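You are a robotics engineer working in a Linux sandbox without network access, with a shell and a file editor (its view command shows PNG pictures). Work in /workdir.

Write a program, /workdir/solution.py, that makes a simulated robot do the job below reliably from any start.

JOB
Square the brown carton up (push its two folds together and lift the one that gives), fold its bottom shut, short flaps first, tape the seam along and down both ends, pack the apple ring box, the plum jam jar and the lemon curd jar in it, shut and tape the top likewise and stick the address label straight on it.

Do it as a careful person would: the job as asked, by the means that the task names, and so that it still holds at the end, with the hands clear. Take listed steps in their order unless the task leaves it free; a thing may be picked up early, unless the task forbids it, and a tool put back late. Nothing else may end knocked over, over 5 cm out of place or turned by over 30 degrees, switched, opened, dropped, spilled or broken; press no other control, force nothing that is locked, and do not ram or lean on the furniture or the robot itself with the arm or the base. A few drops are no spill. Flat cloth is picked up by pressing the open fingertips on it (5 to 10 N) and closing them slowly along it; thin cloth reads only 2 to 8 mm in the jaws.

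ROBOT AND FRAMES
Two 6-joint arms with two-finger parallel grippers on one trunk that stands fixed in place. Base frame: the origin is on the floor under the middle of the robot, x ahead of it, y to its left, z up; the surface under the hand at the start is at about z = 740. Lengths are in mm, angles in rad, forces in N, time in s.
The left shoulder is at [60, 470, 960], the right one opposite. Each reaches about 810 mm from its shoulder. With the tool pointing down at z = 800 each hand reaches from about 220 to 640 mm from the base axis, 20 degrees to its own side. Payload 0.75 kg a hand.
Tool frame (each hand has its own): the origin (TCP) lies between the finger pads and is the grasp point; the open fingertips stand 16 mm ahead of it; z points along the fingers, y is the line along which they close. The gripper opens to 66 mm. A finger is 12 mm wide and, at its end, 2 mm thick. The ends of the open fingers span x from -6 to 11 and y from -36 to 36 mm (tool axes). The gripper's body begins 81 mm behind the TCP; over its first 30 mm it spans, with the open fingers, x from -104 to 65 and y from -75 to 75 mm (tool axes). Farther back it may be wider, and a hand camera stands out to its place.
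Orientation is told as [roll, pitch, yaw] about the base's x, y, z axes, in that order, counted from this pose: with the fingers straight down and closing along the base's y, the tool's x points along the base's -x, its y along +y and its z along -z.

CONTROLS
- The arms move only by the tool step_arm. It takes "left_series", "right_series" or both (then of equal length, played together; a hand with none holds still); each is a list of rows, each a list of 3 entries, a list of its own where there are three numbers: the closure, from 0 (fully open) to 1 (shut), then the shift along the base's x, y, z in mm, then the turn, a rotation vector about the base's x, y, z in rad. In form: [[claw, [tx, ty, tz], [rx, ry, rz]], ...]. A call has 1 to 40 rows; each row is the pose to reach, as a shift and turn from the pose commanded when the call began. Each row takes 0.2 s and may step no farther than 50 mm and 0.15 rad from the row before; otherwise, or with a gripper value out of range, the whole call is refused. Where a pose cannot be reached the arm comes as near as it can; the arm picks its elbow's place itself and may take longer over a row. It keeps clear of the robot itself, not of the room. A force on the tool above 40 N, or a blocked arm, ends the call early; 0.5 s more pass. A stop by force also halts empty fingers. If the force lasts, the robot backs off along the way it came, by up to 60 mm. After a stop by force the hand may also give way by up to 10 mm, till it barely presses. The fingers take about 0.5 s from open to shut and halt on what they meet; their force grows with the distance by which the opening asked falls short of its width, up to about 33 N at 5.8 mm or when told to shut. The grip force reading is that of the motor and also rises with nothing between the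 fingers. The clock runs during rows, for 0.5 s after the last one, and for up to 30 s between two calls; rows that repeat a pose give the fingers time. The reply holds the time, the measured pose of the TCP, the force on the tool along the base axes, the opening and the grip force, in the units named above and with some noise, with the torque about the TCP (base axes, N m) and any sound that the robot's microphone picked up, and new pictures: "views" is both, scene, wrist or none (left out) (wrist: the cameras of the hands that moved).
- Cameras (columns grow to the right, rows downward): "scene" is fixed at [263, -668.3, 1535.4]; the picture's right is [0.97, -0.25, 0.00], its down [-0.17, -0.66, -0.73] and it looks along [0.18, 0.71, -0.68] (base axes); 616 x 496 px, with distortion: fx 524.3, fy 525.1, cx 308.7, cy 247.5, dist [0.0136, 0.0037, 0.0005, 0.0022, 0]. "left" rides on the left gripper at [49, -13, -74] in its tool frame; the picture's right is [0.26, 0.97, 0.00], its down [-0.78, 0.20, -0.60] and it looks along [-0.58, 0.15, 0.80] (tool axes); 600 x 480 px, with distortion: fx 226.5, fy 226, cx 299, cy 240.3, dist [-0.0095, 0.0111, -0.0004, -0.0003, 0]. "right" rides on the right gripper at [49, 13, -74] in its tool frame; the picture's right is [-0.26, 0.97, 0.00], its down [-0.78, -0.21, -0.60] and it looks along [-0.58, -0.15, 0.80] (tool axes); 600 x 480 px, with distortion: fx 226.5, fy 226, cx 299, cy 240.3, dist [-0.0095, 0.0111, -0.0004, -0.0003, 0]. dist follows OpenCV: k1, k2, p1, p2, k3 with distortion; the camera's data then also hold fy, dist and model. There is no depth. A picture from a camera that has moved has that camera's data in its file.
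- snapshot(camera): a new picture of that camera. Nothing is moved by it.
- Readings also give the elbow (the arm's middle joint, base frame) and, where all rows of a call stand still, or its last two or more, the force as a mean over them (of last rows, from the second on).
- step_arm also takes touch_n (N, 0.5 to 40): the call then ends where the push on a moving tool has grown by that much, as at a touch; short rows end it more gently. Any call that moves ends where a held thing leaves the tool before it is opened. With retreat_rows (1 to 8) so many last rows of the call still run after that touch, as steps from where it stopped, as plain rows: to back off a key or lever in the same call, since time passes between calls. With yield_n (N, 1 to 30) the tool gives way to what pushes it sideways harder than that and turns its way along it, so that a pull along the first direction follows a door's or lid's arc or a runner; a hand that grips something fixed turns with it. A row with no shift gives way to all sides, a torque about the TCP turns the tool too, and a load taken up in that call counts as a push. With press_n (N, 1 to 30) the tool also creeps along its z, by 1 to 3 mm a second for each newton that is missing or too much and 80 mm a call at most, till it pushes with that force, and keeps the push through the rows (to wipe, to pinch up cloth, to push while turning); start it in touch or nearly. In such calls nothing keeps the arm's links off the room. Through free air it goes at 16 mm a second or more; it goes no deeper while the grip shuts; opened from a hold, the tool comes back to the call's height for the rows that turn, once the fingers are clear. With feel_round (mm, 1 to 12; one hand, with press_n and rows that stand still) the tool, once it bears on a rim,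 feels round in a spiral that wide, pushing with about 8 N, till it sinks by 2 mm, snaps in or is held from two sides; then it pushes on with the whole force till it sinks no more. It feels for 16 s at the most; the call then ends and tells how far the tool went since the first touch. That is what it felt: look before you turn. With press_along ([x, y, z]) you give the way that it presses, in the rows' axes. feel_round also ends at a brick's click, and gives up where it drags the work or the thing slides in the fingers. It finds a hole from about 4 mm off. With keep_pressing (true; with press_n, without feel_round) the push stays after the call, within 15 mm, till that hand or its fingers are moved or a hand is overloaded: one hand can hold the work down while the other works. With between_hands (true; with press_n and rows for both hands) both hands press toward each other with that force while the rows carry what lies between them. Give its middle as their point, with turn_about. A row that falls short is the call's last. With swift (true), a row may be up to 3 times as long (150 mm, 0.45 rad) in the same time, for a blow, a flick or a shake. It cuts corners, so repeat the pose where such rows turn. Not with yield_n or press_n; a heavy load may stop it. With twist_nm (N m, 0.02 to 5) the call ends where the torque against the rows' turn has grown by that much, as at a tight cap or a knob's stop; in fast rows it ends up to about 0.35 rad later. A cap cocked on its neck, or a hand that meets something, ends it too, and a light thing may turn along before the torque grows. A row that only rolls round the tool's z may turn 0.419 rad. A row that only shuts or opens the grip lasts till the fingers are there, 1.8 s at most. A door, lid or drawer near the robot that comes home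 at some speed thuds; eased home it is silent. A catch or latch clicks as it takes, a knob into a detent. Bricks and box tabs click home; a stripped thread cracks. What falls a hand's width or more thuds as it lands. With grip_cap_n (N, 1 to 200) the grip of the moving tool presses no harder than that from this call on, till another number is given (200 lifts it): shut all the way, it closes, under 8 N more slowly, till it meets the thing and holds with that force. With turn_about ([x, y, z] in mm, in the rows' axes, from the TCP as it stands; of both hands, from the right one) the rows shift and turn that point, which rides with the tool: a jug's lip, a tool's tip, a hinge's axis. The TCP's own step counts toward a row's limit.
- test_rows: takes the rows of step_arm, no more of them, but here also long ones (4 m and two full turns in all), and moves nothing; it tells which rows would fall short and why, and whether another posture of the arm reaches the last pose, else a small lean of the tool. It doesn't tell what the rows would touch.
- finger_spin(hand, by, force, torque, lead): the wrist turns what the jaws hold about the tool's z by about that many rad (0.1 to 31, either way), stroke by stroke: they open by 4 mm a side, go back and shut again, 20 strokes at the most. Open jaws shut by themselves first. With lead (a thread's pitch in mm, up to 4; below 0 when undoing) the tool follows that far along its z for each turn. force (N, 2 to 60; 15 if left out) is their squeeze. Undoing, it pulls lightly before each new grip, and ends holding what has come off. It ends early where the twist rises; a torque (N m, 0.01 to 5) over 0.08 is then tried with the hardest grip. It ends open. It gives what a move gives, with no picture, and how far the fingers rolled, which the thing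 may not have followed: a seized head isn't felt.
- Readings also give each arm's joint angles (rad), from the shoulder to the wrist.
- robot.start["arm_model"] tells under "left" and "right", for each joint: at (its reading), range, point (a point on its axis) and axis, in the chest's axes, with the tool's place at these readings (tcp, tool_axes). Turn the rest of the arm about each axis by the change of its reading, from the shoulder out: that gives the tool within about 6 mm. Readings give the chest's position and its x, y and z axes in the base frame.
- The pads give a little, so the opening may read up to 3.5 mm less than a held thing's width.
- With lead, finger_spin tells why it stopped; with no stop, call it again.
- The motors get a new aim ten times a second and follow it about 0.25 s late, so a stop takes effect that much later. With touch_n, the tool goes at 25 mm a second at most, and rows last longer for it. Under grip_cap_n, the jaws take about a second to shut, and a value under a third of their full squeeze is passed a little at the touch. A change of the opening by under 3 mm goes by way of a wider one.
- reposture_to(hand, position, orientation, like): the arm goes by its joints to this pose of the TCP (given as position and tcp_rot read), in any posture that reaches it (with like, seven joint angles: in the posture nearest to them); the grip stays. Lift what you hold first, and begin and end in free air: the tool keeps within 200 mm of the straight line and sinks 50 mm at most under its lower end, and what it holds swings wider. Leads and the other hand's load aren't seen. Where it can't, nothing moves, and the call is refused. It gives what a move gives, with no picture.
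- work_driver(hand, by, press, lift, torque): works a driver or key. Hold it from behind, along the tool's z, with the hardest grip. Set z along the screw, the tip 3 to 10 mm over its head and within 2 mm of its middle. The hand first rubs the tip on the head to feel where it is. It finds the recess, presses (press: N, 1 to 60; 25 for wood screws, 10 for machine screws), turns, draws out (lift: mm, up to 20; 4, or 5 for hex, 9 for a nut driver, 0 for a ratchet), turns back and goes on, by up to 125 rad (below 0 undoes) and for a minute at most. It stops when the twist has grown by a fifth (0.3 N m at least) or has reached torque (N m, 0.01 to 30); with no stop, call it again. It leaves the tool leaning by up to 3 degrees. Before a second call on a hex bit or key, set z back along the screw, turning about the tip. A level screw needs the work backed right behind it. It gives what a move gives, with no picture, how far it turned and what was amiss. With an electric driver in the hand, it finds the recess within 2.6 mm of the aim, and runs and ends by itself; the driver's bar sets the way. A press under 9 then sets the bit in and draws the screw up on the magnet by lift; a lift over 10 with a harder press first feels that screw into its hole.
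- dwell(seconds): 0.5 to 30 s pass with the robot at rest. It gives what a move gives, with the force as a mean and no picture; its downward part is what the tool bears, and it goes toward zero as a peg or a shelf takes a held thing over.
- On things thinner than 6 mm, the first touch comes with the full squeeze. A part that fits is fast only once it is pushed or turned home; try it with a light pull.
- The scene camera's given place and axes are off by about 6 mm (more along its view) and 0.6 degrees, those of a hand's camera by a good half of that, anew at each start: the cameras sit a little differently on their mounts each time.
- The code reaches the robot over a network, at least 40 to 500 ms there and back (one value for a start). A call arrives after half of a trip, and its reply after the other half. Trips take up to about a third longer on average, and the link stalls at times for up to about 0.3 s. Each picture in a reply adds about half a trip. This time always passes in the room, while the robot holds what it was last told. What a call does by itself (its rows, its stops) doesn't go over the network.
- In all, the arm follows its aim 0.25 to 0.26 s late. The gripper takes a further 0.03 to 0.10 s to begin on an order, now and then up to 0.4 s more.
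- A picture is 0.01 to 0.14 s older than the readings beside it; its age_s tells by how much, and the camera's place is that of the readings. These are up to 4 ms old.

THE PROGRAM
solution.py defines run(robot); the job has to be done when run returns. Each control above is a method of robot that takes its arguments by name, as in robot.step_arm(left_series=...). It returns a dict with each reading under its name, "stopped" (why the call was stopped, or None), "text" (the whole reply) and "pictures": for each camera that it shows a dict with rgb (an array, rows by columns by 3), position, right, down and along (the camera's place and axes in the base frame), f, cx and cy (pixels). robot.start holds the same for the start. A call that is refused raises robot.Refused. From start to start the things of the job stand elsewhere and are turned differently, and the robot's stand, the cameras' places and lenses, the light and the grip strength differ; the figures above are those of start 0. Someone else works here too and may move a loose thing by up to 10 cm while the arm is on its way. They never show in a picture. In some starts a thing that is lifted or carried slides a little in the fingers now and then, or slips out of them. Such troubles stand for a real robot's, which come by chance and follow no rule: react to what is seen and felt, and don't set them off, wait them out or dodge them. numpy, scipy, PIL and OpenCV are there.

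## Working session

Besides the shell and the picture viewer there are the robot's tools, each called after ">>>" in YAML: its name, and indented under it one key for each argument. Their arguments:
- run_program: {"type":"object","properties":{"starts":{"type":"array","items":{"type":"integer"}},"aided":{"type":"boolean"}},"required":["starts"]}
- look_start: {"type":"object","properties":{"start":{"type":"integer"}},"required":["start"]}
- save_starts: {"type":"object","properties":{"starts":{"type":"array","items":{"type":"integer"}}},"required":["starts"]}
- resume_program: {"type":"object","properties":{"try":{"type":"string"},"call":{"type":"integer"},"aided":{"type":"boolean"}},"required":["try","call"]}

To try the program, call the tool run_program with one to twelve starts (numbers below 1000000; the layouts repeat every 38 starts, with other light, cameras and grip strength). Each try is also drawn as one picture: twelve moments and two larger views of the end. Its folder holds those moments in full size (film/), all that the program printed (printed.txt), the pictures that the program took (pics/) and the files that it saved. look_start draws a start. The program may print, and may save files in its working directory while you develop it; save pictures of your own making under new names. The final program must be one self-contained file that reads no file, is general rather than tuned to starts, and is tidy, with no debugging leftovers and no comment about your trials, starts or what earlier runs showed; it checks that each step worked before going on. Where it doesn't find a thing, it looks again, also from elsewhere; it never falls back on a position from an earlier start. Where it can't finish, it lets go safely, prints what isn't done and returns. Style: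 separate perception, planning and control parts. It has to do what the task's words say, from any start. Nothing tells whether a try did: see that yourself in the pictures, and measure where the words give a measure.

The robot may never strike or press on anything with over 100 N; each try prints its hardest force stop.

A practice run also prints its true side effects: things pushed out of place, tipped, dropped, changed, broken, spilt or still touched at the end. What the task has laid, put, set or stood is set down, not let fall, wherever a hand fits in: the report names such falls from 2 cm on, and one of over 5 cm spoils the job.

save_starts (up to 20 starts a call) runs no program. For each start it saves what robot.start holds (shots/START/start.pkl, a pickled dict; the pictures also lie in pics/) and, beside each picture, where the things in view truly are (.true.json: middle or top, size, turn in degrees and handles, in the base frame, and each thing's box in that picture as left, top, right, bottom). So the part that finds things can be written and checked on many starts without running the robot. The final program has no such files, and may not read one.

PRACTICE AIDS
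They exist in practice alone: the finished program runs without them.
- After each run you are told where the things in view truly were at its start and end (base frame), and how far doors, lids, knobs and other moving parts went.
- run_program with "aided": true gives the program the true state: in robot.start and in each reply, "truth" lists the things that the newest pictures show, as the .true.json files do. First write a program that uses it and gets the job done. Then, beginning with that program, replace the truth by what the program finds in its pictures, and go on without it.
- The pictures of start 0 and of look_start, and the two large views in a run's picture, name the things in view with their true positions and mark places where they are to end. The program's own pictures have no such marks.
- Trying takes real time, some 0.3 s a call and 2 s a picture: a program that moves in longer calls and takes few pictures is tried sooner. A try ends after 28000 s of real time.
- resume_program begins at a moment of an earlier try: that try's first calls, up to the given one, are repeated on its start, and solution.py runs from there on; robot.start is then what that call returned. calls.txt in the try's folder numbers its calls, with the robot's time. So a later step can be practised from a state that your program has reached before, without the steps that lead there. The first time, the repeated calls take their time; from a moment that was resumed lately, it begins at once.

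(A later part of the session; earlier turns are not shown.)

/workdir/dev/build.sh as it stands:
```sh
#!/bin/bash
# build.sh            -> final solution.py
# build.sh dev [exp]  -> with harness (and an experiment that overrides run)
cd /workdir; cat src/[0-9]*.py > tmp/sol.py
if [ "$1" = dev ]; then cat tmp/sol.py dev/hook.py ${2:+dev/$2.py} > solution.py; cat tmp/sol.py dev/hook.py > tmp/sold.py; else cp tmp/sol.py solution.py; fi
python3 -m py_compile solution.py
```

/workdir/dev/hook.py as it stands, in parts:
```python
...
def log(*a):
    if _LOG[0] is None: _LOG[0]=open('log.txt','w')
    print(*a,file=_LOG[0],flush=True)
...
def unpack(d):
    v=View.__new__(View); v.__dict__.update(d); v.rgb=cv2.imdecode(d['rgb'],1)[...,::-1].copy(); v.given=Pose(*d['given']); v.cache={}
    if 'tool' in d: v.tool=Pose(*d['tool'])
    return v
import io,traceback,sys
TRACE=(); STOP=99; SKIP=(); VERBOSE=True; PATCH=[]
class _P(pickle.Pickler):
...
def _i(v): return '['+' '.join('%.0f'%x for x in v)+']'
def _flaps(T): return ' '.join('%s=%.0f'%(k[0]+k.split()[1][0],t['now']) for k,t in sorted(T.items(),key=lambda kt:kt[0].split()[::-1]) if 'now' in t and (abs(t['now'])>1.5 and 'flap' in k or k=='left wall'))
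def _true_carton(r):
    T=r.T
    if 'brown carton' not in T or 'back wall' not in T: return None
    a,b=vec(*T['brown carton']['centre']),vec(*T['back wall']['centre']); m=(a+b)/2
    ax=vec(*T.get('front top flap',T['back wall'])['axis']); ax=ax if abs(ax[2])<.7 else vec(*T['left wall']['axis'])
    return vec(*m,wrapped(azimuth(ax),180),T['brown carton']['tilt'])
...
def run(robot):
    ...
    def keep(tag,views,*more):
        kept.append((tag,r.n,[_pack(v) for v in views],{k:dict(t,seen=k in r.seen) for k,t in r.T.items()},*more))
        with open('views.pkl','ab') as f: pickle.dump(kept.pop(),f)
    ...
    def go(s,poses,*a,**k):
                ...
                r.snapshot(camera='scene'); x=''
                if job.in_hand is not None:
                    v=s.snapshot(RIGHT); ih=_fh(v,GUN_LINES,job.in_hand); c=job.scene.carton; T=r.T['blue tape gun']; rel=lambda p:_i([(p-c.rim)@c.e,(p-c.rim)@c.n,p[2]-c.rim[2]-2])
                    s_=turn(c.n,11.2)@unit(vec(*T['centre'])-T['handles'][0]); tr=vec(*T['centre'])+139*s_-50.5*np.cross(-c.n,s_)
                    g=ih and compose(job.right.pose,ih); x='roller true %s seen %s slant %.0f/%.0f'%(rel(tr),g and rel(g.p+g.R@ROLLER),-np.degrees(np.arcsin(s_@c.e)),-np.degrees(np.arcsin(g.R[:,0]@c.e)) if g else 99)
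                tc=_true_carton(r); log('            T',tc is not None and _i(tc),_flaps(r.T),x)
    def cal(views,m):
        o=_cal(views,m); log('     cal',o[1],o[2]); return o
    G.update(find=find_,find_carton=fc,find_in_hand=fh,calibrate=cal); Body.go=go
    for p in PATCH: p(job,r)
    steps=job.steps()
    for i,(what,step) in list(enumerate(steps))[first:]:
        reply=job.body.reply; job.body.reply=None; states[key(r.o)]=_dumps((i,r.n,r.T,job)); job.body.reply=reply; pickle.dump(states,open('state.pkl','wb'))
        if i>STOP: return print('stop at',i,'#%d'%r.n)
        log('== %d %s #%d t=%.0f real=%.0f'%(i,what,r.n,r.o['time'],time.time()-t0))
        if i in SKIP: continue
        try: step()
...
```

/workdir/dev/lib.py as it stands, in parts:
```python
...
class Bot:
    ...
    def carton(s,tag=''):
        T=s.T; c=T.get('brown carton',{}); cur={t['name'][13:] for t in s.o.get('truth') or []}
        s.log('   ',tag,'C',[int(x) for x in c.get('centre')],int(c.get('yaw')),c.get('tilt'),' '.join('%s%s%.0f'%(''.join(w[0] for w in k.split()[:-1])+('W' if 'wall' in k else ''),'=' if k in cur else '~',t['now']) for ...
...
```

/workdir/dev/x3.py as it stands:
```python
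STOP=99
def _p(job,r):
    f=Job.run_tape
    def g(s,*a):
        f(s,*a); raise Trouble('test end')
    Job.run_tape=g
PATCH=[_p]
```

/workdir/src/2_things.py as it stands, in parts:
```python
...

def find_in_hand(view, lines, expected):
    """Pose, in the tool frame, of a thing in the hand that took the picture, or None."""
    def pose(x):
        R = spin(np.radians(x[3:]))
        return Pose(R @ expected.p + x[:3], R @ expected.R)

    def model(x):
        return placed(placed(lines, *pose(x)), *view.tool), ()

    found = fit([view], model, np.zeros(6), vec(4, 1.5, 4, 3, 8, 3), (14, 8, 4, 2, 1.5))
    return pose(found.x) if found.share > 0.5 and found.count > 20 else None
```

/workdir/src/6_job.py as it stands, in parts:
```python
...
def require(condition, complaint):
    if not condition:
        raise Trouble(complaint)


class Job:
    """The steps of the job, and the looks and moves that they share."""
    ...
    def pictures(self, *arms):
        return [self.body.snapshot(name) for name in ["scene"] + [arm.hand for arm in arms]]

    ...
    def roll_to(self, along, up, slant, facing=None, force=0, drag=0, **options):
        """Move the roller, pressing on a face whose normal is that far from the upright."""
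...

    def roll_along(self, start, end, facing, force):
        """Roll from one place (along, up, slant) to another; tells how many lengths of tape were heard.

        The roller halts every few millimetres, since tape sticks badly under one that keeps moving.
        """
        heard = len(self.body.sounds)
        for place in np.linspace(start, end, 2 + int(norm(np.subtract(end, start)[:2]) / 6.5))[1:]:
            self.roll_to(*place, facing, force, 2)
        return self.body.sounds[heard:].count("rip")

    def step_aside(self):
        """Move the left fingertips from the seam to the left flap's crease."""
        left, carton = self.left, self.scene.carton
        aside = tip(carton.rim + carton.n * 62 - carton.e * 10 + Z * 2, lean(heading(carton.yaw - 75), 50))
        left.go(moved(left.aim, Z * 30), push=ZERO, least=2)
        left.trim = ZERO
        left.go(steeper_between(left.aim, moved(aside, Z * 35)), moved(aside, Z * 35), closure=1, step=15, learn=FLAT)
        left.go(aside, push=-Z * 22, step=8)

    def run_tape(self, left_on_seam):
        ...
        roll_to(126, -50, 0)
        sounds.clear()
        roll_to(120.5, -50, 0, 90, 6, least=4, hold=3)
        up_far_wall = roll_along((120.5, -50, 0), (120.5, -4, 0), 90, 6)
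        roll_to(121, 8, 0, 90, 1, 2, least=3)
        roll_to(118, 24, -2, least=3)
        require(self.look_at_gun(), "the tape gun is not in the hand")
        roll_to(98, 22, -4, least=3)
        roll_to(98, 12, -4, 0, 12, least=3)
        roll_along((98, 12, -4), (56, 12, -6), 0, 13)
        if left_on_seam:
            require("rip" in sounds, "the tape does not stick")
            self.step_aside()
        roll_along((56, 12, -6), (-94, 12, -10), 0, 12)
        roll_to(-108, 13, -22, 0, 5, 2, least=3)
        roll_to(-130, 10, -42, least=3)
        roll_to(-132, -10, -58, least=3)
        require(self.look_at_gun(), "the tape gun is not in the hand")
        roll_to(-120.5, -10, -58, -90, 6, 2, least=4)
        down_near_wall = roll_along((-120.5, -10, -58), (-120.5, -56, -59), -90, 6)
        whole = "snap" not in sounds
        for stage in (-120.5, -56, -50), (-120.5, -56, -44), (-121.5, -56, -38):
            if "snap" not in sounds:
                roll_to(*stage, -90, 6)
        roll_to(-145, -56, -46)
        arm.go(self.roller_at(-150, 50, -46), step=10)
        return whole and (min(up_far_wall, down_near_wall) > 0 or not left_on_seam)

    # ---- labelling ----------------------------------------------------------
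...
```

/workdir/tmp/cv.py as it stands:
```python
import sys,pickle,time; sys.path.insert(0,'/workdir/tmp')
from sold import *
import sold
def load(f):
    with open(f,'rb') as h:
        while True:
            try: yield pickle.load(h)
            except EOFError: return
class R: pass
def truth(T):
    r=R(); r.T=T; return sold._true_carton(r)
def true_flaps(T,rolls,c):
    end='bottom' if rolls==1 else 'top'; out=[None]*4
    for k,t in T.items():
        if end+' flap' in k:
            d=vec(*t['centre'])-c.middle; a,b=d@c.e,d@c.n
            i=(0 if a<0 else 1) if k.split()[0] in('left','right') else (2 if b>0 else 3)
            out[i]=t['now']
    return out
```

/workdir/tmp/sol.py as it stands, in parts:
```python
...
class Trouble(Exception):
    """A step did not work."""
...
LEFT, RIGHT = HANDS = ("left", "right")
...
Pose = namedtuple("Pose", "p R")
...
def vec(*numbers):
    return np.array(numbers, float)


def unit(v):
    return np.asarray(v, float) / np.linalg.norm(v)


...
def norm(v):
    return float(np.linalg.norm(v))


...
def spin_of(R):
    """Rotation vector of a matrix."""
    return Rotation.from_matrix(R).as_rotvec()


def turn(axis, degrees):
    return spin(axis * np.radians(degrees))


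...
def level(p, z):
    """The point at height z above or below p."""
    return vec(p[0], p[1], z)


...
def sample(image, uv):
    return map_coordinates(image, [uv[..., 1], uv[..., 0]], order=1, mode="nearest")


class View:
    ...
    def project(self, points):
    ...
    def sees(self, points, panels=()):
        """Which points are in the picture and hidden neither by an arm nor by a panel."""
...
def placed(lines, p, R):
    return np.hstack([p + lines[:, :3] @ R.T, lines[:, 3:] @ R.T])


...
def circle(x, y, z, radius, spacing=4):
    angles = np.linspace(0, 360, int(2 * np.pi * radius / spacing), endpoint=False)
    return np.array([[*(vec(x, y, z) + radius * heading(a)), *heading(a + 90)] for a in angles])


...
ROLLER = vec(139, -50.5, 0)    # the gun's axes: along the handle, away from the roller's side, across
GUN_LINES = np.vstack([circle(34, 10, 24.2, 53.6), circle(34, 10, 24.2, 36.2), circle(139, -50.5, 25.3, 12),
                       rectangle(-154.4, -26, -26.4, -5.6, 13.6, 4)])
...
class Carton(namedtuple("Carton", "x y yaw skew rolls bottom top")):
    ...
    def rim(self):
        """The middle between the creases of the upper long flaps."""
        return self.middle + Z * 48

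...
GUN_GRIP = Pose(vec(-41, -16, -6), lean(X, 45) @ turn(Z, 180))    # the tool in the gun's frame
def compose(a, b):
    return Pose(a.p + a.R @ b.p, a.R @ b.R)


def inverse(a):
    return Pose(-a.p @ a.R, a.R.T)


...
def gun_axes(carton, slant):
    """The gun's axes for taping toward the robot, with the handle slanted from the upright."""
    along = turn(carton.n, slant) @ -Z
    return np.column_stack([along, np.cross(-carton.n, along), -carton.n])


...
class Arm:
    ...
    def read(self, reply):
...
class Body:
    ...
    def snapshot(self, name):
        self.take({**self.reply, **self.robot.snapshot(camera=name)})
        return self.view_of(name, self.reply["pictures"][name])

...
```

View /workdir/tmp/o.png

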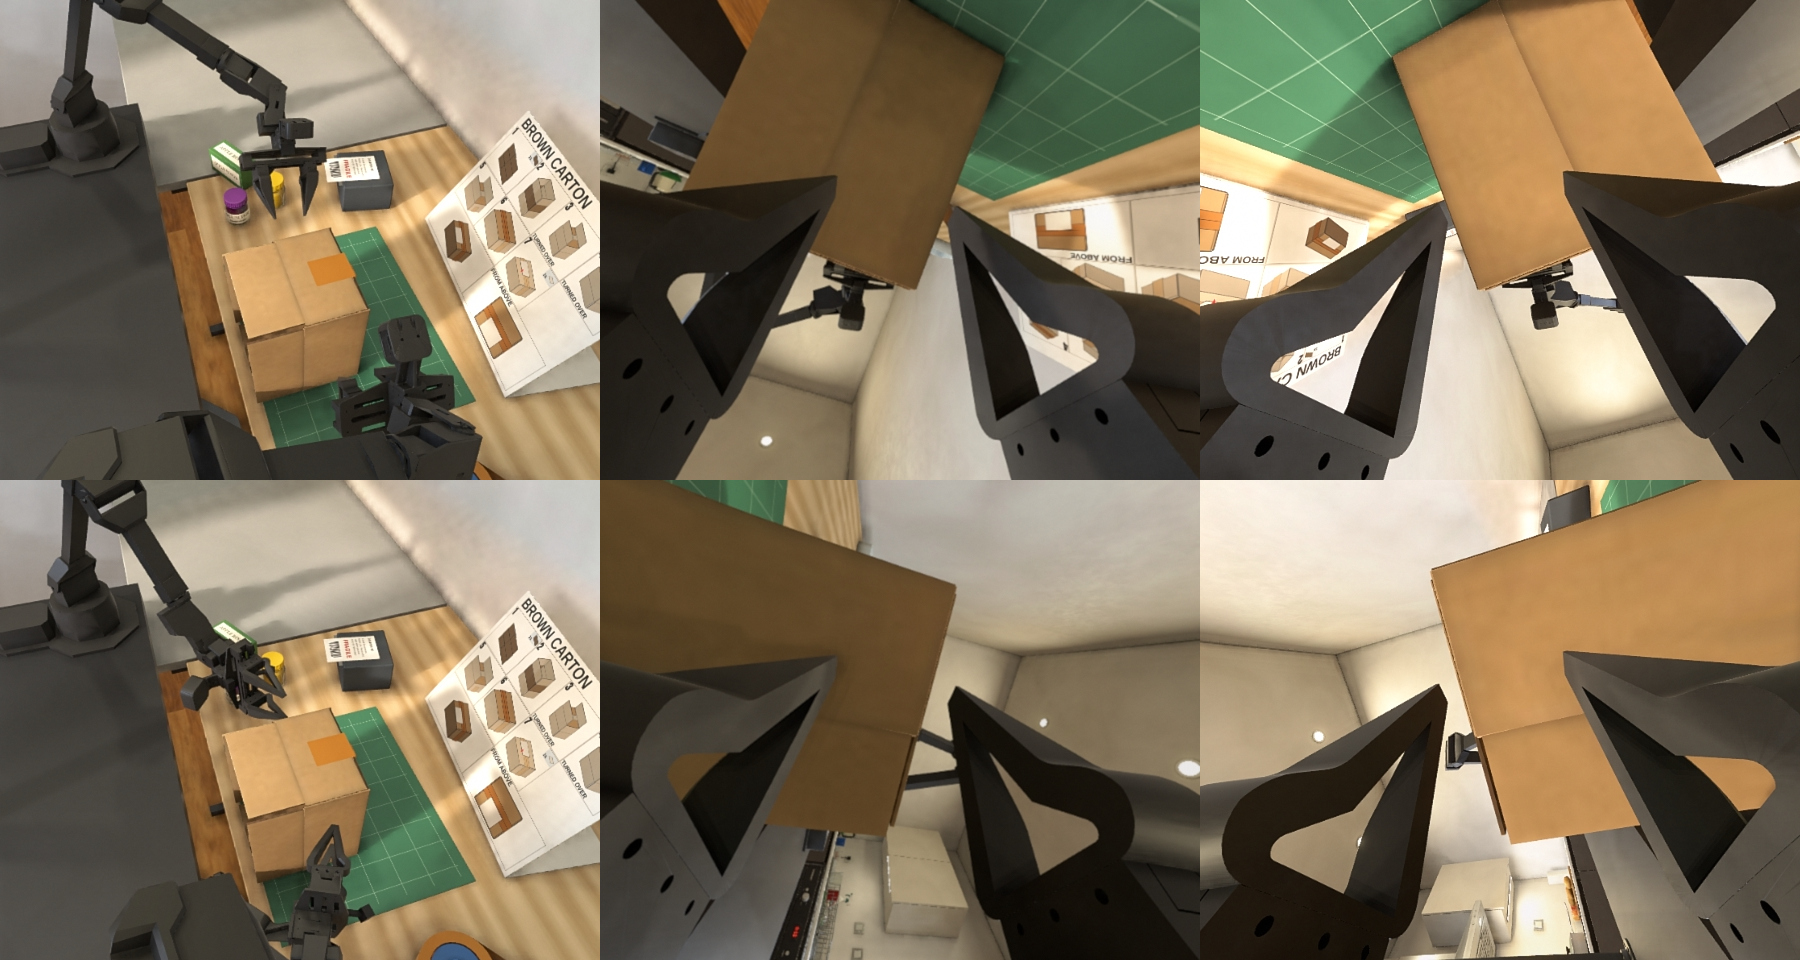

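```bash
cd /workdir; python3 - <<'E'
p='src/6_job.py'; s=open(p).read()
a=s.index('    def roll_along('); b=s.index('    def step_aside(')
s=s[:a]+'''    def roll_along(self, start, end, facing, force):
        """Roll from one place (along, up, slant) to another; tells how many lengths of tape were heard.

        The roller halts every few millimetres.  Where no tape comes off, it goes back and presses harder.
        """
        sounds, places = self.body.sounds, np.linspace(start, end, 2 + int(norm(np.subtract(end, start)[:2]) / 6.5))
        before, at, stuck, most = sounds.count("rip"), 0, 0, force * 1.4
        while at + 1 < len(places):
            at, heard = at + 1, sounds.count("rip")
            self.roll_to(*places[at], facing, force, 2)
            if sounds.count("rip") > heard:
                stuck = at
            elif at - stuck > 4 and force < most:
                at, force = stuck, force * 1.2
                self.roll_to(*places[at], facing, force, -2)
        return sounds.count("rip") - before

'''+s[b:]
s=s.replace('''        roll_to(98, 12, -4, 0, 12, least=3)
        roll_along((98, 12, -4), (56, 12, -6), 0, 13)
        if left_on_seam:
            require("rip" in sounds, "the tape does not stick")
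            self.step_aside()
        roll_along((56, 12, -6), (-94, 12, -10), 0, 12)
''','''        roll_to(98, 12, -4, 0, 17, least=4)
        at_far_end = roll_along((98, 12, -4), (56, 12, -6), 0, 18)
        if left_on_seam:
            require(at_far_end, "the tape does not stick")
            self.step_aside()
        roll_along((56, 12, -6), (-94, 12, -10), 0, 18)
''')
s=s.replace('''        return whole and (min(up_far_wall, down_near_wall) > 0 or not left_on_seam)
''','''        covered = seam_is_taped(self.pictures(self.left), self.scene.carton)
        return covered and whole and min(up_far_wall, down_near_wall) > 0
''')
s=s.replace("left.go(aside, push=-Z * 22, step=8)","left.go(aside, push=-Z * 18, step=8)")
open(p,'w').write(s)
p='src/2_things.py'; s=open(p).read()
s=s.replace('''def find_in_hand(''','''def seam_is_taped(views, carton):
    """False if a stretch of the upper seam is seen to be no more orange than the card beside it."""
    def orange(view, points):
        rgb = np.stack([sample(view.rgb[..., k].astype(float), view.project(points)) for k in range(3)])
        return (rgb[0] - rgb[2]) / (rgb.sum(axis=0) + 10)

    stretches = carton.rim + Z * 2 + np.arange(-90, 91, 15)[:, None, None] * carton.e
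    on, beside = (stretches + np.array(aside)[:, None] * carton.n for aside in ((-12, -6, 6, 12), (-50, -42, 42, 50)))
    excess = np.full(len(stretches), -np.inf)
    for view in views:
        seen = view.sees(on).all(axis=1) & view.sees(beside).any(axis=1) & (unit(view.p - carton.rim)[2] > 0.3)
        if seen.any():
            card = np.median(orange(view, beside)[view.sees(beside)])
            excess[seen] = np.maximum(excess, np.median(orange(view, on), axis=1) - card)[seen]
    return bool((excess[np.isfinite(excess)] > 0.035).all())


def find_in_hand(''')
open(p,'w').write(s)
p='dev/hook.py'; s=open(p).read()
s=s.replace("    G.update(find=find_,","""    def spy(name):
        f=G[name]
        def g(views,*a):
            x=f(views,*a); log('     %s #%d'%(name,r.n),x); keep(name,views,*[tuple(v) if isinstance(v,tuple) else v for v in a]); return x
        G[name]=g
    for name in SPIED: spy(name)
    G.update(find=find_,""").replace("TRACE=(); STOP","SPIED=['seam_is_taped']; TRACE=(); STOP")
open(p,'w').write(s)
E
echo STOP=99 > dev/x3.py; dev/build.sh dev x3
```

```text
(no output)
```

>>> resume_program:
  try: "060_start10"
  call: 206
  aided: true

```text
start 10: the program ran to its end; ended at 581 s after 99 calls; force stops 0; side effects: pc carton is still touched; pc gun is still touched; picture: runs/064_start10/film.png
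truly, at the start (base frame, mm): brown carton middle [379.0, -35.0, 744.0], turned -100.0 degrees; apple ring box middle [358.0, 375.0, 771.0], turned -63.0 degrees; brown carton inside top [338.0, -28.0, 825.0], turned -100.0 degrees; plum jam jar middle [333.0, 234.0, 775.0], turned -9.0 degrees; lemon curd jar middle [422.0, 258.0, 775.0], turned 123.0 degrees; address label middle [595.0, 229.0, 815.0], turned -103.0 degrees; brown carton left wall middle [384.0, -10.0, 750.0], turned to 2.0 degrees (shut 90.0, open 0.0); brown carton left bottom flap middle [300.0, 4.0, 750.0], turned to 0.0 degrees (shut 90.0, open 0.0); brown carton front bottom flap middle [292.0, -21.0, 744.0], turned to 0.0 degrees (shut 90.0, open 0.0); brown carton back wall middle [353.0, -193.0, 753.0], turned to 178.0 degrees (shut 90.0, open 0.0); brown carton left top flap middle [467.0, -25.0, 750.0], turned to 0.0 degrees (shut 90.0, open 0.0); brown carton back bottom flap middle [265.0, -178.0, 753.0], turned to 0.0 degrees (shut 90.0, open 0.0); brown carton front top flap middle [467.0, -50.0, 744.0], turned to 0.0 degrees (shut 90.0, open 0.0); brown carton right wall middle [349.0, -218.0, 747.0], turned to 2.0 degrees (shut 90.0, open 0.0); brown carton right bottom flap middle [265.0, -204.0, 747.0], turned to -0.0 degrees (shut 90.0, open 0.0); brown carton back top flap middle [441.0, -208.0, 753.0], turned to 0.0 degrees (shut 90.0, open 0.0)
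truly, at the end (base frame, mm): brown carton middle [392.0, -83.0, 871.0], turned 158.0 degrees; apple ring box middle [358.0, 375.0, 771.0], turned -63.0 degrees; brown carton inside top [362.0, -159.0, 913.0], turned 158.0 degrees; plum jam jar middle [333.0, 234.0, 775.0], turned -9.0 degrees; lemon curd jar middle [422.0, 258.0, 775.0], turned 123.0 degrees; address label middle [595.0, 229.0, 815.0], turned -103.0 degrees; brown carton front bottom flap middle [377.0, -121.0, 919.0], turned to 89.7 degrees (shut 90.0, open 0.0); blue tape gun middle [151.0, -73.0, 1036.0], turned -61.0 degrees; brown carton right bottom flap middle [297.0, -134.0, 915.0], turned to 89.7 degrees (shut 90.0, open 0.0); brown carton front top flap middle [393.0, -81.0, 782.0], turned to -2.7 degrees (shut 90.0, open 0.0); brown carton left bottom flap middle [421.0, -181.0, 915.0], turned to 89.7 degrees (shut 90.0, open 0.0); brown carton right wall middle [260.0, -117.0, 871.0], turned to 87.9 degrees (shut 90.0, open 0.0); brown carton back bottom flap middle [341.0, -195.0, 919.0], turned to 89.7 degrees (shut 90.0, open 0.0); brown carton left wall middle [458.0, -198.0, 871.0], turned to 87.9 degrees (shut 90.0, open 0.0); brown carton right top flap middle [260.0, -117.0, 786.0], turned to 0.1 degrees (shut 90.0, open 0.0); brown carton back wall middle [325.0, -232.0, 870.0], turned to 92.1 degrees (shut 90.0, open 0.0)
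truly, parts that move: brown carton left wall turns from 90 (shut) to 0 (open) degrees: 2 at the start, 2 to 88 on the way, 87.9 at the end; brown carton left bottom flap turns from 90 (shut) to 0 (open) degrees: 0 at the start, 0 to 90 on the way, 89.7 at the end; brown carton front bottom flap turns from 90 (shut) to 0 (open) degrees: 0 at the start, 0 to 90.3 on the way, 89.7 at the end; brown carton back wall turns from 90 (shut) to 0 (open) degrees: 178 at the start, 92 to 178 on the way, 92.1 at the end; brown carton left top flap turns from 90 (shut) to 0 (open) degrees: 0 at the start, -0.1 to 0 on the way, -0.1 at the end; brown carton back bottom flap turns from 90 (shut) to 0 (open) degrees: 0 at the start, 0 to 90.3 on the way, 89.7 at the end; brown carton front top flap turns from 90 (shut) to 0 (open) degrees: 0 at the start, -2.7 to 0 on the way, -2.7 at the end; brown carton right wall turns from 90 (shut) to 0 (open) degrees: 2 at the start, 2 to 88 on the way, 87.9 at the end
FAIL 5 #302 the tape gun is not in the hand tape:2060/run_tape:2185/require:1507
```

```bash
cd /workdir; tmp/L 064 'roll_along' | sed -e 's/rips/r/; s/ ax .* r / r/' | cut -c1-130 | awk '/~/{printf "%s;",$0; n++; if(n%4==0) print ""; next}{print}' | head -70
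```

```text
 > roll_along #227 t=455   90 6
 ~228 [104 -0 -39] F [8 2 -8] r1; ~229 [105 -0 -33] F [7 1 -8] r2; ~230 [104 1 -27] F [8 2 -6] r2; ~231 [104 0 -23] F [7 1 -8] r2;
 ~232 [105 -0 -18] F [7 2 -8] r2; ~233 [104 1 -10] F [6 -1 -8] r3; ~234 [104 1 -3] F [5 0 -8] r3; ~235 [103 1 3] F [7 1 -5] r3;
 < roll_along 3 [374 -140 871 -21 90] bb=90 fb=90 lb=90 rb=90 bt=4 ft=-3
 #236 roll_to:2130 l[341 -133 927] m[2 2 -5] F[-1 1 20] g66 r[518 -175 1101] m[4 -2 -2] F[-6 -3 -6] g22
 #237 roll_to:2130 l[341 -133 927] m[2 2 -5] F[-1 1 20] g66 r[518 -176 1107] m[1 2 6] F[2 1 -6] g22
 in hand #238 (array([0.1, 0.7, 2.9]), array([ 0.7, -3.1,  0.2]))
 #239 roll_to:2130 l[341 -133 927] m[2 2 -5] F[-2 1 22] g66 r[495 -166 1113] m[-1 0 0] F[7 3 -3] g22
 #240 roll_to:2130 l[341 -133 927] m[2 2 -4] F[0 -0 20] g66 r[502 -169 1102] m[-2 -3 -9] F[4 1 18] g22
 > roll_along #240 t=474   0 18
 ~241 [87 -1 11] F [4 3 13] r5; ~242 [85 -1 11] F [5 2 14] r5; ~243 [79 0 11] F [6 2 14] r5; ~244 [73 0 11] F [5 3 13] r5;
 ~245 [67 -0 11] F [4 3 14] r5; ~246 [61 -0 11] F [4 3 13] r5; ~247 [93 4 2] F [-6 -2 12] r5; ~248 [88 -2 4] F [1 1 11] r5;
 ~249 [82 -2 4] F [4 3 13] r5; ~250 [74 -1 4] F [4 2 13] r5; ~251 [68 0 4] F [2 2 12] r5; ~252 [61 -1 4] F [5 3 13] r5;
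 ~253 [98 1 -7] F [-5 -1 11] r5; ~254 [85 -4 -10] F [3 3 8] r5; ~255 [79 -4 -14] F [5 4 7] r5; ~256 [74 -4 -15] F [4 5 5] r5;
 ~257 [68 -1 -15] F [4 6 6] r5; ~258 [61 -1 -16] F [4 6 5] r5; ~259 [56 -2 -17] F [4 5 6] r5; < roll_along 1 [366 -160 868 -21 90] bb=90 fb=90 lb=90 rb=90 bt=19 ft=-3
 > step_aside #259 t=505
 #260 step_aside:2156 l[338 -133 951] m[5 3 1] F[0 -1 -4] g66 r[455 -144 1073] m[2 1 15] F[5 3 5] g22
 #261 step_aside:2158 l[387 -80 957] m[-2 -1 -2] F[-2 1 1] g0 r[455 -145 1073] m[3 1 15] F[4 3 3] g23
 #262 step_aside:2159 l[382 -75 893] m[3 -6 28] F[-1 0 0] g0 r[454 -145 1073] m[3 1 15] F[4 3 3] g23
 < step_aside  [366 -162 869 -21 91] bb=90 fb=90 lb=90 rb=90 bt=18 ft=-3
 > roll_along #262 t=512   0 18
 ~263 [49 -1 -14] F [5 6 1] r5;
 ~264 [45 -1 -13] F [5 6 0] r5; ~265 [34 -1 -13] F [4 6 0] r5; ~266 [30 -1 -13] F [5 5 0] r5; ~267 [21 -0 -13] F [5 5 0] r5;
 ~268 [72 0 -16] F [-5 -4 -1] r5; ~269 [49 -1 -18] F [3 4 -1] r5; ~270 [42 -2 -18] F [5 5 1] r5; ~271 [35 -1 -18] F [4 5 1] r5;
 ~272 [28 -0 -18] F [5 4 1] r5; ~273 [23 0 -18] F [5 5 1] r5; ~274 [73 -2 -24] F [-4 -3 -1] r5; ~275 [47 -1 -26] F [5 6 1] r5;
 ~276 [42 -1 -26] F [5 5 0] r5; ~277 [35 -0 -26] F [4 6 0] r5; ~278 [31 -1 -26] F [5 5 -0] r5; ~279 [23 0 -26] F [4 5 0] r5;
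 txt #280 heard: snap
 ~280 [16 -1 -26] F [4 6 0] r5; ~281 [8 -1 -27] F [4 6 1] r5; ~282 [2 -1 -27] F [4 6 -2] r5; ~283 [-5 -1 -27] F [4 7 -0] r5;
 ~284 [-10 -1 -26] F [5 5 0] r5; ~285 [-18 -1 -27] F [5 6 -1] r5; ~286 [-25 -1 -27] F [3 5 0] r5; ~287 [-30 -1 -26] F [3 6 -2] r5;
 ~288 [-37 -0 -26] F [3 6 -1] r5; ~289 [-43 -1 -26] F [2 6 -1] r5; ~290 [-52 -1 -27] F [3 6 -1] r5; ~291 [-56 -2 -27] F [2 6 -1] r5;
 ~292 [-64 -2 -27] F [2 5 -1] r5; ~293 [-70 -2 -27] F [3 6 -0] r5; ~294 [-78 -1 -27] F [3 6 -1] r5; ~295 [-83 -1 -27] F [3 6 -2] r5;
 ~296 [-90 -2 -26] F [2 6 -1] r5; ~297 [-96 -1 -26] F [1 6 -1] r5; ~298 [-102 -3 -27] F [1 6 -1] r5; < roll_along 0 [358 -158 872 -21 90] bb=90 fb=90 lb=90 rb=90 bt=8 ft=-3
 #299 roll_to:2130 l[380 -74 887] m[5 -7 34] F[-0 1 -0] g0 r[249 -56 1090] m[-3 -13 10] F[0 -1 -5] g22
 #300 roll_to:2130 l[380 -74 887] m[5 -7 34] F[0 0 1] g0 r[189 -43 1082] m[-11 -5 -1] F[1 -0 -2] g22
 #301 roll_to:2130 l[380 -74 887] m[5 -7 34] F[-1 1 0] g0 r[145 -33 1032] m[-4 -1 -1] F[0 0 -2] g22
 in hand #302 None
FAIL the tape gun is not in the hand tape:2060/run_tape:2185/require:1507
```

View /workdir/runs/064_start10/film.png

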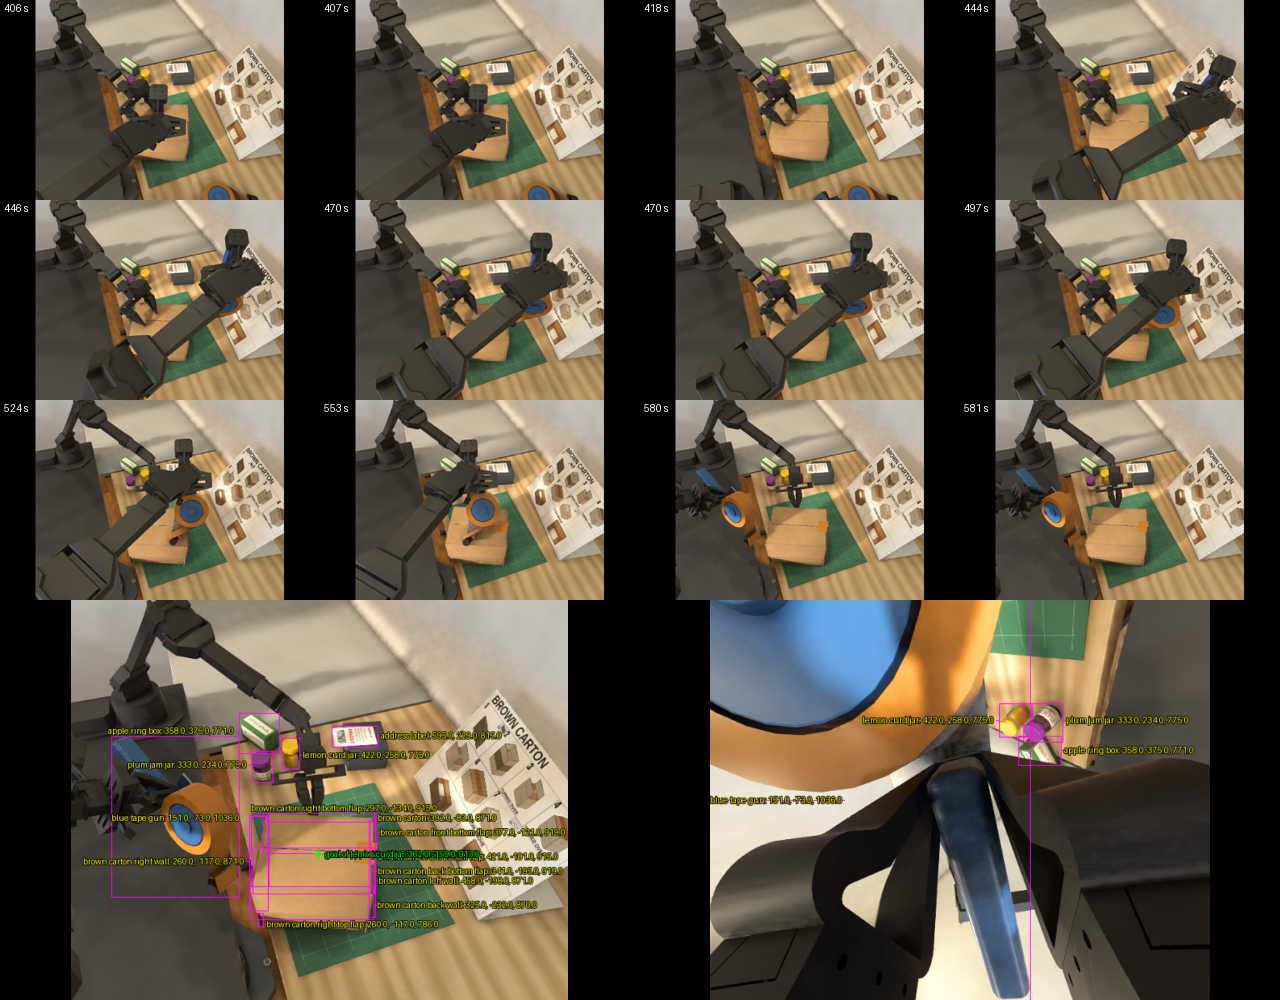

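```bash
cd /workdir; grep "roller true" runs/060*/log.txt | sed 's/.*roller/roller/' | paste - - | head -14; python3 - <<'E'
p='src/6_job.py'; s=open(p).read()
a=s.index('    def roll_along('); b=s.index('    def step_aside(')
s=s[:a]+'''    def roll_along(self, start, end, facing, force):
        """Roll from one place (along, up, slant) to another; tells how many lengths of tape were heard."""
        heard = len(self.body.sounds)
        for place in np.linspace(start, end, 2 + int(norm(np.subtract(end, start)[:2]) / 6.5))[1:]:
            self.roll_to(*place, facing, force, 2)
        return self.body.sounds[heard:].count("rip")

'''+s[b:]
s=s.replace("0, 17, least=4","0, 12, least=3").replace("-6), 0, 18)","-6), 0, 12)").replace("-10), 0, 18)","-10), 0, 12)")
open(p,'w').write(s)
E
cat > dev/x3.py <<'E'
STOP=99; VERBOSE=False
MOD=dict(tilt=0,side=0,yaw=0)
def _p(job,r):
    def roller_at(self, along, up, slant):
        c = self.scene.carton
        R = turn(Z,MOD['yaw'])@turn(c.e,MOD['tilt'])@gun_axes(c, slant)
        return compose(Pose(c.rim + c.e * along + c.n*MOD['side'] + Z * (2 + up) - R @ ROLLER, R), inverse(self.in_hand))
    Job.roller_at=roller_at
    f=Job.roll_along
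    def info(s):
        v=s.body.snapshot(RIGHT); r.snapshot(camera='scene'); c=s.scene.carton; T=r.T['blue tape gun']; tc=_true_carton(r)
        ih=find_in_hand(v,GUN_LINES,s.in_hand); g=compose(s.right.pose,ih or s.in_hand); p=g.p+g.R@ROLLER-c.rim
        s_=turn(c.n,11.2)@unit(vec(*T['centre'])-T['handles'][0]); tr=vec(*T['centre'])+139*s_-50.5*np.cross(-c.n,s_)-level(tc,c.rim[2])
        log('   I seen',vec(p@c.e,p@c.n,p[2]-2),'tilt %.1f'%np.degrees(g.R[2,2]),'true',vec(tr@c.e,tr@c.n,tr[2]-2),'s.n %.1f'%np.degrees(s_@c.n),T['yaw'],T['tilt'],_i(tc),_flaps(r.T))
    def g(s,start,end,facing,force):
        if facing!=0: return f(s,start,end,facing,force)
        info(s)
        along=98
        for cell in range(10):
            target=81-18*cell
            if cell==2: s.step_aside()
            n0=r.rips; slant=-5
            for along in np.linspace(along,target,4)[1:]: s.roll_to(along,12,slant,0,12,2)
            log(' X cell',target,'plain',r.rips-n0); info(s)
            if r.rips>n0: continue
            tests=[('tilt',2),('tilt',4),('tilt',-2),('tilt',-4),('side',6),('side',-6),('force',6),('slant',-14),('slant',3)]
            tests=tests[(0,2,4,6,7)[cell%5]:]+tests[:(0,2,4,6,7)[cell%5]]
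            for k,v in tests:
                MOD.update(tilt=0,side=0); MOD[k]=v
                for d in (1.5,0): s.roll_to(along+d,12,v if k=='slant' else slant,0,v if k=='force' else 12,0,least=2)
                if r.rips>n0: log(' X    ok with',k,v); info(s); break
                log(' X    no',k,v)
            MOD.update(tilt=0,side=0)
        raise Trouble('test end')
    Job.roll_along=g
PATCH=[_p]
E
dev/build.sh dev x3
```

```text
roller true [131 -9 -47] seen [133 -2 -50] slant 3/1	roller true [121 -7 -42] seen [126 -1 -46] slant 3/1
roller true [121 -4 -43] seen [124 1 -46] slant -6/-8	roller true [121 -2 -21] seen [121 1 -22] slant -6/-7
roller true [121 -2 -1] seen [124 2 -4] slant -6/-8	roller true [107 5 19] seen [111 13 15] slant 2/0
roller true [114 -2 19] seen [117 6 17] slant 0/-1	roller true [96 -7 23] seen [98 0 20] slant -2/-4
roller true [96 -8 15] seen [100 1 12] slant -0/-2	roller true [49 -12 15] seen [52 -4 12] slant -3/-5
roller true [48 -11 15] seen [51 -3 12] slant -3/-5	roller true [46 -9 15] seen [51 -3 12] slant -3/-5
roller true [46 -9 15] seen [50 -3 12] slant -3/-5	roller true [5 -9 15] seen [10 -2 12] slant -4/-5
roller true [-33 -9 15] seen [-29 -2 13] slant -5/-7	roller true [-73 -10 15] seen [-68 -2 13] slant -7/-9
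roller true [-121 -15 4] seen [-117 -10 3] slant -10/-11	roller true [-126 -10 2] seen [-122 -3 1] slant -18/-20
roller true [-129 -7 10] seen [-123 3 11] slant -39/-41	roller true [-136 -11 -19] seen [-129 -3 -16] slant -54/-57
roller true [-123 -7 -23] seen [-114 2 -18] slant -51/-55	roller true [-123 -5 -36] seen [-116 3 -33] slant -51/-54
roller true [-124 -4 -52] seen [-116 3 -49] slant -50/-52	roller true [-121 -5 -48] seen [-110 6 -44] slant -41/-46
roller true [-125 -4 -47] seen [-113 7 -44] slant -35/-39	roller true [-128 -4 -45] seen [-115 7 -43] slant -29/-33
roller true [-163 -4 -54] seen [-152 5 -50] slant -34/-38	roller true [-170 -2 41] seen [-159 7 45] slant -38/-42
```

>>> resume_program:
  try: "060_start10"
  call: 206
  aided: true

```text
start 10: the simulator could not run this start; take another
```

```bash
cd /workdir; grep -E '^ +(X|I|txt)' runs/065*/log.txt | sed 's/bb=90 fb=90 lb=90 rb=90//; s/lw=88//; s/  */ /g'
```

```text
(no output)
```

>>> resume_program:
  try: "060_start10"
  call: 206
  aided: true

```text
start 10: the program ran to its end; ended at 537 s after 94 calls; force stops 0; side effects: pc carton front bottom is still touched; pc gun is still touched; picture: runs/066_start10/film.png
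truly, at the start (base frame, mm): brown carton middle [379.0, -35.0, 744.0], turned -100.0 degrees; apple ring box middle [358.0, 375.0, 771.0], turned -63.0 degrees; brown carton inside top [338.0, -28.0, 825.0], turned -100.0 degrees; plum jam jar middle [333.0, 234.0, 775.0], turned -9.0 degrees; lemon curd jar middle [422.0, 258.0, 775.0], turned 123.0 degrees; address label middle [595.0, 229.0, 815.0], turned -103.0 degrees; brown carton left wall middle [384.0, -10.0, 750.0], turned to 2.0 degrees (shut 90.0, open 0.0); brown carton left bottom flap middle [300.0, 4.0, 750.0], turned to 0.0 degrees (shut 90.0, open 0.0); brown carton front bottom flap middle [292.0, -21.0, 744.0], turned to 0.0 degrees (shut 90.0, open 0.0); brown carton back wall middle [353.0, -193.0, 753.0], turned to 178.0 degrees (shut 90.0, open 0.0); brown carton left top flap middle [467.0, -25.0, 750.0], turned to 0.0 degrees (shut 90.0, open 0.0); brown carton back bottom flap middle [265.0, -178.0, 753.0], turned to 0.0 degrees (shut 90.0, open 0.0); brown carton front top flap middle [467.0, -50.0, 744.0], turned to 0.0 degrees (shut 90.0, open 0.0); brown carton right wall middle [349.0, -218.0, 747.0], turned to 2.0 degrees (shut 90.0, open 0.0); brown carton right bottom flap middle [265.0, -204.0, 747.0], turned to -0.0 degrees (shut 90.0, open 0.0); brown carton back top flap middle [441.0, -208.0, 753.0], turned to 0.0 degrees (shut 90.0, open 0.0)
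truly, at the end (base frame, mm): brown carton middle [405.0, -65.0, 871.0], turned 159.0 degrees; apple ring box middle [358.0, 375.0, 771.0], turned -63.0 degrees; brown carton inside top [376.0, -141.0, 913.0], turned 159.0 degrees; plum jam jar middle [333.0, 234.0, 775.0], turned -9.0 degrees; address label middle [595.0, 229.0, 815.0], turned -103.0 degrees; brown carton front bottom flap middle [391.0, -103.0, 919.0], turned to 90.3 degrees (shut 90.0, open 0.0); blue tape gun middle [332.0, -129.0, 1075.0], turned -100.0 degrees; brown carton right bottom flap middle [311.0, -118.0, 915.0], turned to 90.0 degrees (shut 90.0, open 0.0); brown carton left bottom flap middle [436.0, -162.0, 915.0], turned to 90.0 degrees (shut 90.0, open 0.0); brown carton back bottom flap middle [357.0, -178.0, 919.0], turned to 90.3 degrees (shut 90.0, open 0.0); brown carton right wall middle [274.0, -102.0, 871.0], turned to 88.0 degrees (shut 90.0, open 0.0); brown carton left wall middle [474.0, -178.0, 871.0], turned to 88.0 degrees (shut 90.0, open 0.0); brown carton front top flap middle [406.0, -64.0, 782.0], turned to -1.7 degrees (shut 90.0, open 0.0); brown carton back wall middle [342.0, -216.0, 871.0], turned to 92.0 degrees (shut 90.0, open 0.0); brown carton right top flap middle [274.0, -102.0, 786.0], turned to 0.1 degrees (shut 90.0, open 0.0); brown carton left top flap middle [474.0, -178.0, 786.0], turned to 0.0 degrees (shut 90.0, open 0.0)
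truly, parts that move: brown carton left wall turns from 90 (shut) to 0 (open) degrees: 2 at the start, 2 to 135 on the way, 88 at the end; brown carton left bottom flap turns from 90 (shut) to 0 (open) degrees: 0 at the start, 0 to 107 on the way, 90 at the end; brown carton front bottom flap turns from 90 (shut) to 0 (open) degrees: 0 at the start, -0.1 to 90.3 on the way, 90.3 at the end; brown carton back wall turns from 90 (shut) to 0 (open) degrees: 178 at the start, 45 to 178 on the way, 92 at the end; brown carton left top flap turns from 90 (shut) to 0 (open) degrees: 0 at the start, 0 to 0 on the way, 0 at the end; brown carton back bottom flap turns from 90 (shut) to 0 (open) degrees: 0 at the start, -1.8 to 90.3 on the way, 90.3 at the end; brown carton front top flap turns from 90 (shut) to 0 (open) degrees: 0 at the start, -4.3 to 0.6 on the way, -1.7 at the end; brown carton right wall turns from 90 (shut) to 0 (open) degrees: 2 at the start, 2 to 135 on the way, 88 at the end
FAIL 5 #297 test end tape:2060/run_tape:2167
```

```bash
cd /workdir; ls runs | tail -3; d=$(ls -d runs/* | tail -1); ls $d; grep -E '^ +(X|I|txt)' $d/log.txt | sed 's/bb=90 fb=90 lb=90 rb=90//; s/lw=88//; s/  */ /g'
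```

```text
064_start10
065_start10
066_start10
calls.txt
film
film.png
log.txt
pics
printed.txt
solution.py
state.pkl
views.pkl
 I seen [99.5 -1. 11.8] tilt 0.5 true [ 94.8 -10.4 15.4] s.n -2.8 -91.0 87 [374 -140 871 -21 90] bt=4 ft=-3 
 X cell 81 plain 2
 I seen [74.2 -1.3 12. ] tilt 0.6 true [ 69.1 -11.2 15.7] s.n -3.2 -77.0 87 [374 -140 871 -21 90] bt=4 ft=-3 
 X cell 63 plain 0
 I seen [57.2 -2. 12.4] tilt 0.7 true [ 53.4 -13.3 15.6] s.n -3.7 -78.0 87 [374 -140 871 -21 90] bt=4 ft=-3 
 X ok with tilt -2
 I seen [58.7 -2. 12.2] tilt 2.7 true [ 55.6 -11.9 15.8] s.n -5.1 -115.0 85 [374 -140 871 -21 90] bt=4 ft=-3 
 X cell 45 plain 1
 I seen [35.7 -1.9 11.9] tilt 0.3 true [29.7 -9.8 15.2] s.n -2.4 -101.0 87 [374 -140 871 -21 90] bt=4 ft=-3 
 X cell 27 plain 1
 I seen [18.1 -1.4 11.9] tilt 0.4 true [ 13.1 -11.2 15.1] s.n -3.0 -101.0 87 [374 -140 871 -21 90] bt=4 ft=-3 
 X cell 9 plain 1
 I seen [ 1.2 -1. 12.2] tilt 0.2 true [ -4.1 -11.5 16. ] s.n -3.0 -100.0 87 [374 -140 871 -21 90] bt=4 ft=-3 
 X cell -9 plain 1
 I seen [-18.8 -0.9 12.1] tilt 0.5 true [-21.5 -9.5 15.4] s.n -2.8 -101.0 87 [374 -140 871 -21 90] bt=4 ft=-3 
 X cell -27 plain 1
 I seen [-36.1 -0.8 12.3] tilt 0.4 true [-40.4 -11.8 15.8] s.n -3.6 -100.0 87 [374 -140 871 -21 90] bt=4 ft=-3 
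 X cell -45 plain 1
 I seen [-54.7 -1. 12.6] tilt 0.7 true [-58.7 -11.2 15.8] s.n -3.6 -100.0 87 [374 -140 871 -21 90] bt=4 ft=-3 
 X cell -63 plain 1
 I seen [-71.9 -2.6 12.6] tilt 0.4 true [-76.6 -12.1 16. ] s.n -3.0 -101.0 87 [374 -140 871 -21 90] bt=4 ft=-3 
 X cell -81 plain 1
 I seen [-89.5 -2.2 12.5] tilt 0.8 true [-94.4 -10.3 16. ] s.n -3.0 -100.0 87 [374 -140 871 -21 90] bt=4 ft=-3 
```

```bash
cd /workdir; for r in 063 064 066; do mkdir -p data/$r; cp runs/${r}*/views.pkl data/$r/; done; ls data/r059 data/r060 data/gun | head -20 | tr '\n' ' '; cat > tmp/t4.py <<'E'
from cv import *
import glob
H=[]
for f in ['/workdir/data/062/views.pkl','/workdir/data/063/views.pkl']:
  for tag,n,vs,T,*more in load(f):
    if tag=='hand':
        v=unpack(vs[0]); t=T['blue tape gun']; ih=find_in_hand(v,GUN_LINES,Pose(*more[0]))
        if ih is None or not t['seen']: continue
        g=compose(v.tool,ih); c=vec(*t['centre']); h=vec(*t['handles'][0])
        print(n,'centre in gun',(c-g.p)@g.R,'handle',(h-g.p)@g.R,'tilt %.1f / %d'%(np.degrees(np.arccos(g.R[2,2])),t['tilt']),'inhand',np.degrees(spin_of(ih.R@inverse(GUN_GRIP).R.T)),ih.p-inverse(GUN_GRIP).p)
        H.append((v,g))
print(t)
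ims=[]
for v,g in H[1],H[2],H[3]:
    im=cv2.resize(v.rgb,None,fx=1.1,fy=1.1); L=placed(GUN_LINES,*g); 
    for p in v.project(L[:,:3]): cv2.circle(im,tuple(np.int32(p*1.1)),1,(0,255,0),-1)
    ims.append(im)
cv2.imwrite('o.png',np.hstack(ims)[...,::-1])
E
cd tmp; python3 t4.py
```

```text
data/gun: 000_right.json 000_right.png 001_right.json 001_right.png 002_right.json 002_right.png 004_right.json 004_right.png  data/r059: log.txt views.pkl  data/r060: log.txt views.pkl 216 centre in gun [-0.4 -0.5 -0.2] handle [-94.5 -14.3  -4.4] tilt 3.9 / 1 inhand [ 1.4 -3.7 -0.7] [-0.6 -1.1 -0.2]
220 centre in gun [-2.1  1.3  1.6] handle [-96.1 -14.4  -2.4] tilt 90.0 / 88 inhand [ 0.9 -3.8 -0.9] [-0.3 -1.  -0.1]
237 centre in gun [-1.6  1.5  1.2] handle [-95.1 -14.7  -3. ] tilt 92.7 / 91 inhand [ 1.9 -7.3 -0.7] [ 0.5 -0.7  2.8]
277 centre in gun [-1.4 -1.6  1.1] handle [-94.8 -16.9  -2.9] tilt 89.1 / 88 inhand [ 0.9 -7.1 -0.7] [ 0.8 -0.3  2.1]
290 centre in gun [-1.   0.4  0.7] handle [-94.5 -12.   -4.7] tilt 91.4 / 88 inhand [-0.7 -8.5  0.8] [1.3 0.8 3.7]
307 centre in gun [-0.6  1.2  0.2] handle [-93.9 -14.6  -2.3] tilt 88.4 / 87 inhand [ 1.7 -6.8 -0.4] [ 3.1 -0.2  4.2]
344 centre in gun [-1.6 -1.3  1. ] handle [-94.9 -16.8  -2.6] tilt 88.5 / 87 inhand [ 0.6 -6.4 -1. ] [3.3 0.2 5.4]
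361 centre in gun [ 0.4  0.6 -1.9] handle [-93.2 -14.4  -6.6] tilt 1.9 / 2 inhand [ 0.1 -7.6 -1.7] [ 2.8 -0.6  6.3]
217 centre in gun [-0.2  0.2 -1.3] handle [-93.4 -15.   -6. ] tilt 4.7 / 1 inhand [ 0.7 -4.6 -0.9] [-4.2 -0.7  0.9]
221 centre in gun [-1.6  1.1  1.7] handle [-95.5 -13.7  -3. ] tilt 90.4 / 88 inhand [ 0.7 -5.  -1. ] [-3.8 -0.7  1.7]
238 centre in gun [-0.8  1.6  1.2] handle [-94.6 -14.6  -3.5] tilt 91.2 / 88 inhand [ 2.2 -6.9 -1.5] [-3.3 -1.1  2.9]
278 centre in gun [-0.6 -0.5  1.9] handle [-94.7 -16.3  -4.3] tilt 88.7 / 87 inhand [ 0.4 -5.6 -1.1] [-3.   0.1  2.6]
{'name': 'blue tape gun', 'centre': [167.0, -67.0, 1028.0], 'size': [307.0, 125.0, 58.0], 'yaw': -27.0, 'tilt': 87, 'foot_top_z': [888.0, 1168.0], 'handles': [[89.0, -28.0, 1067.0]], 'seen': True}
```

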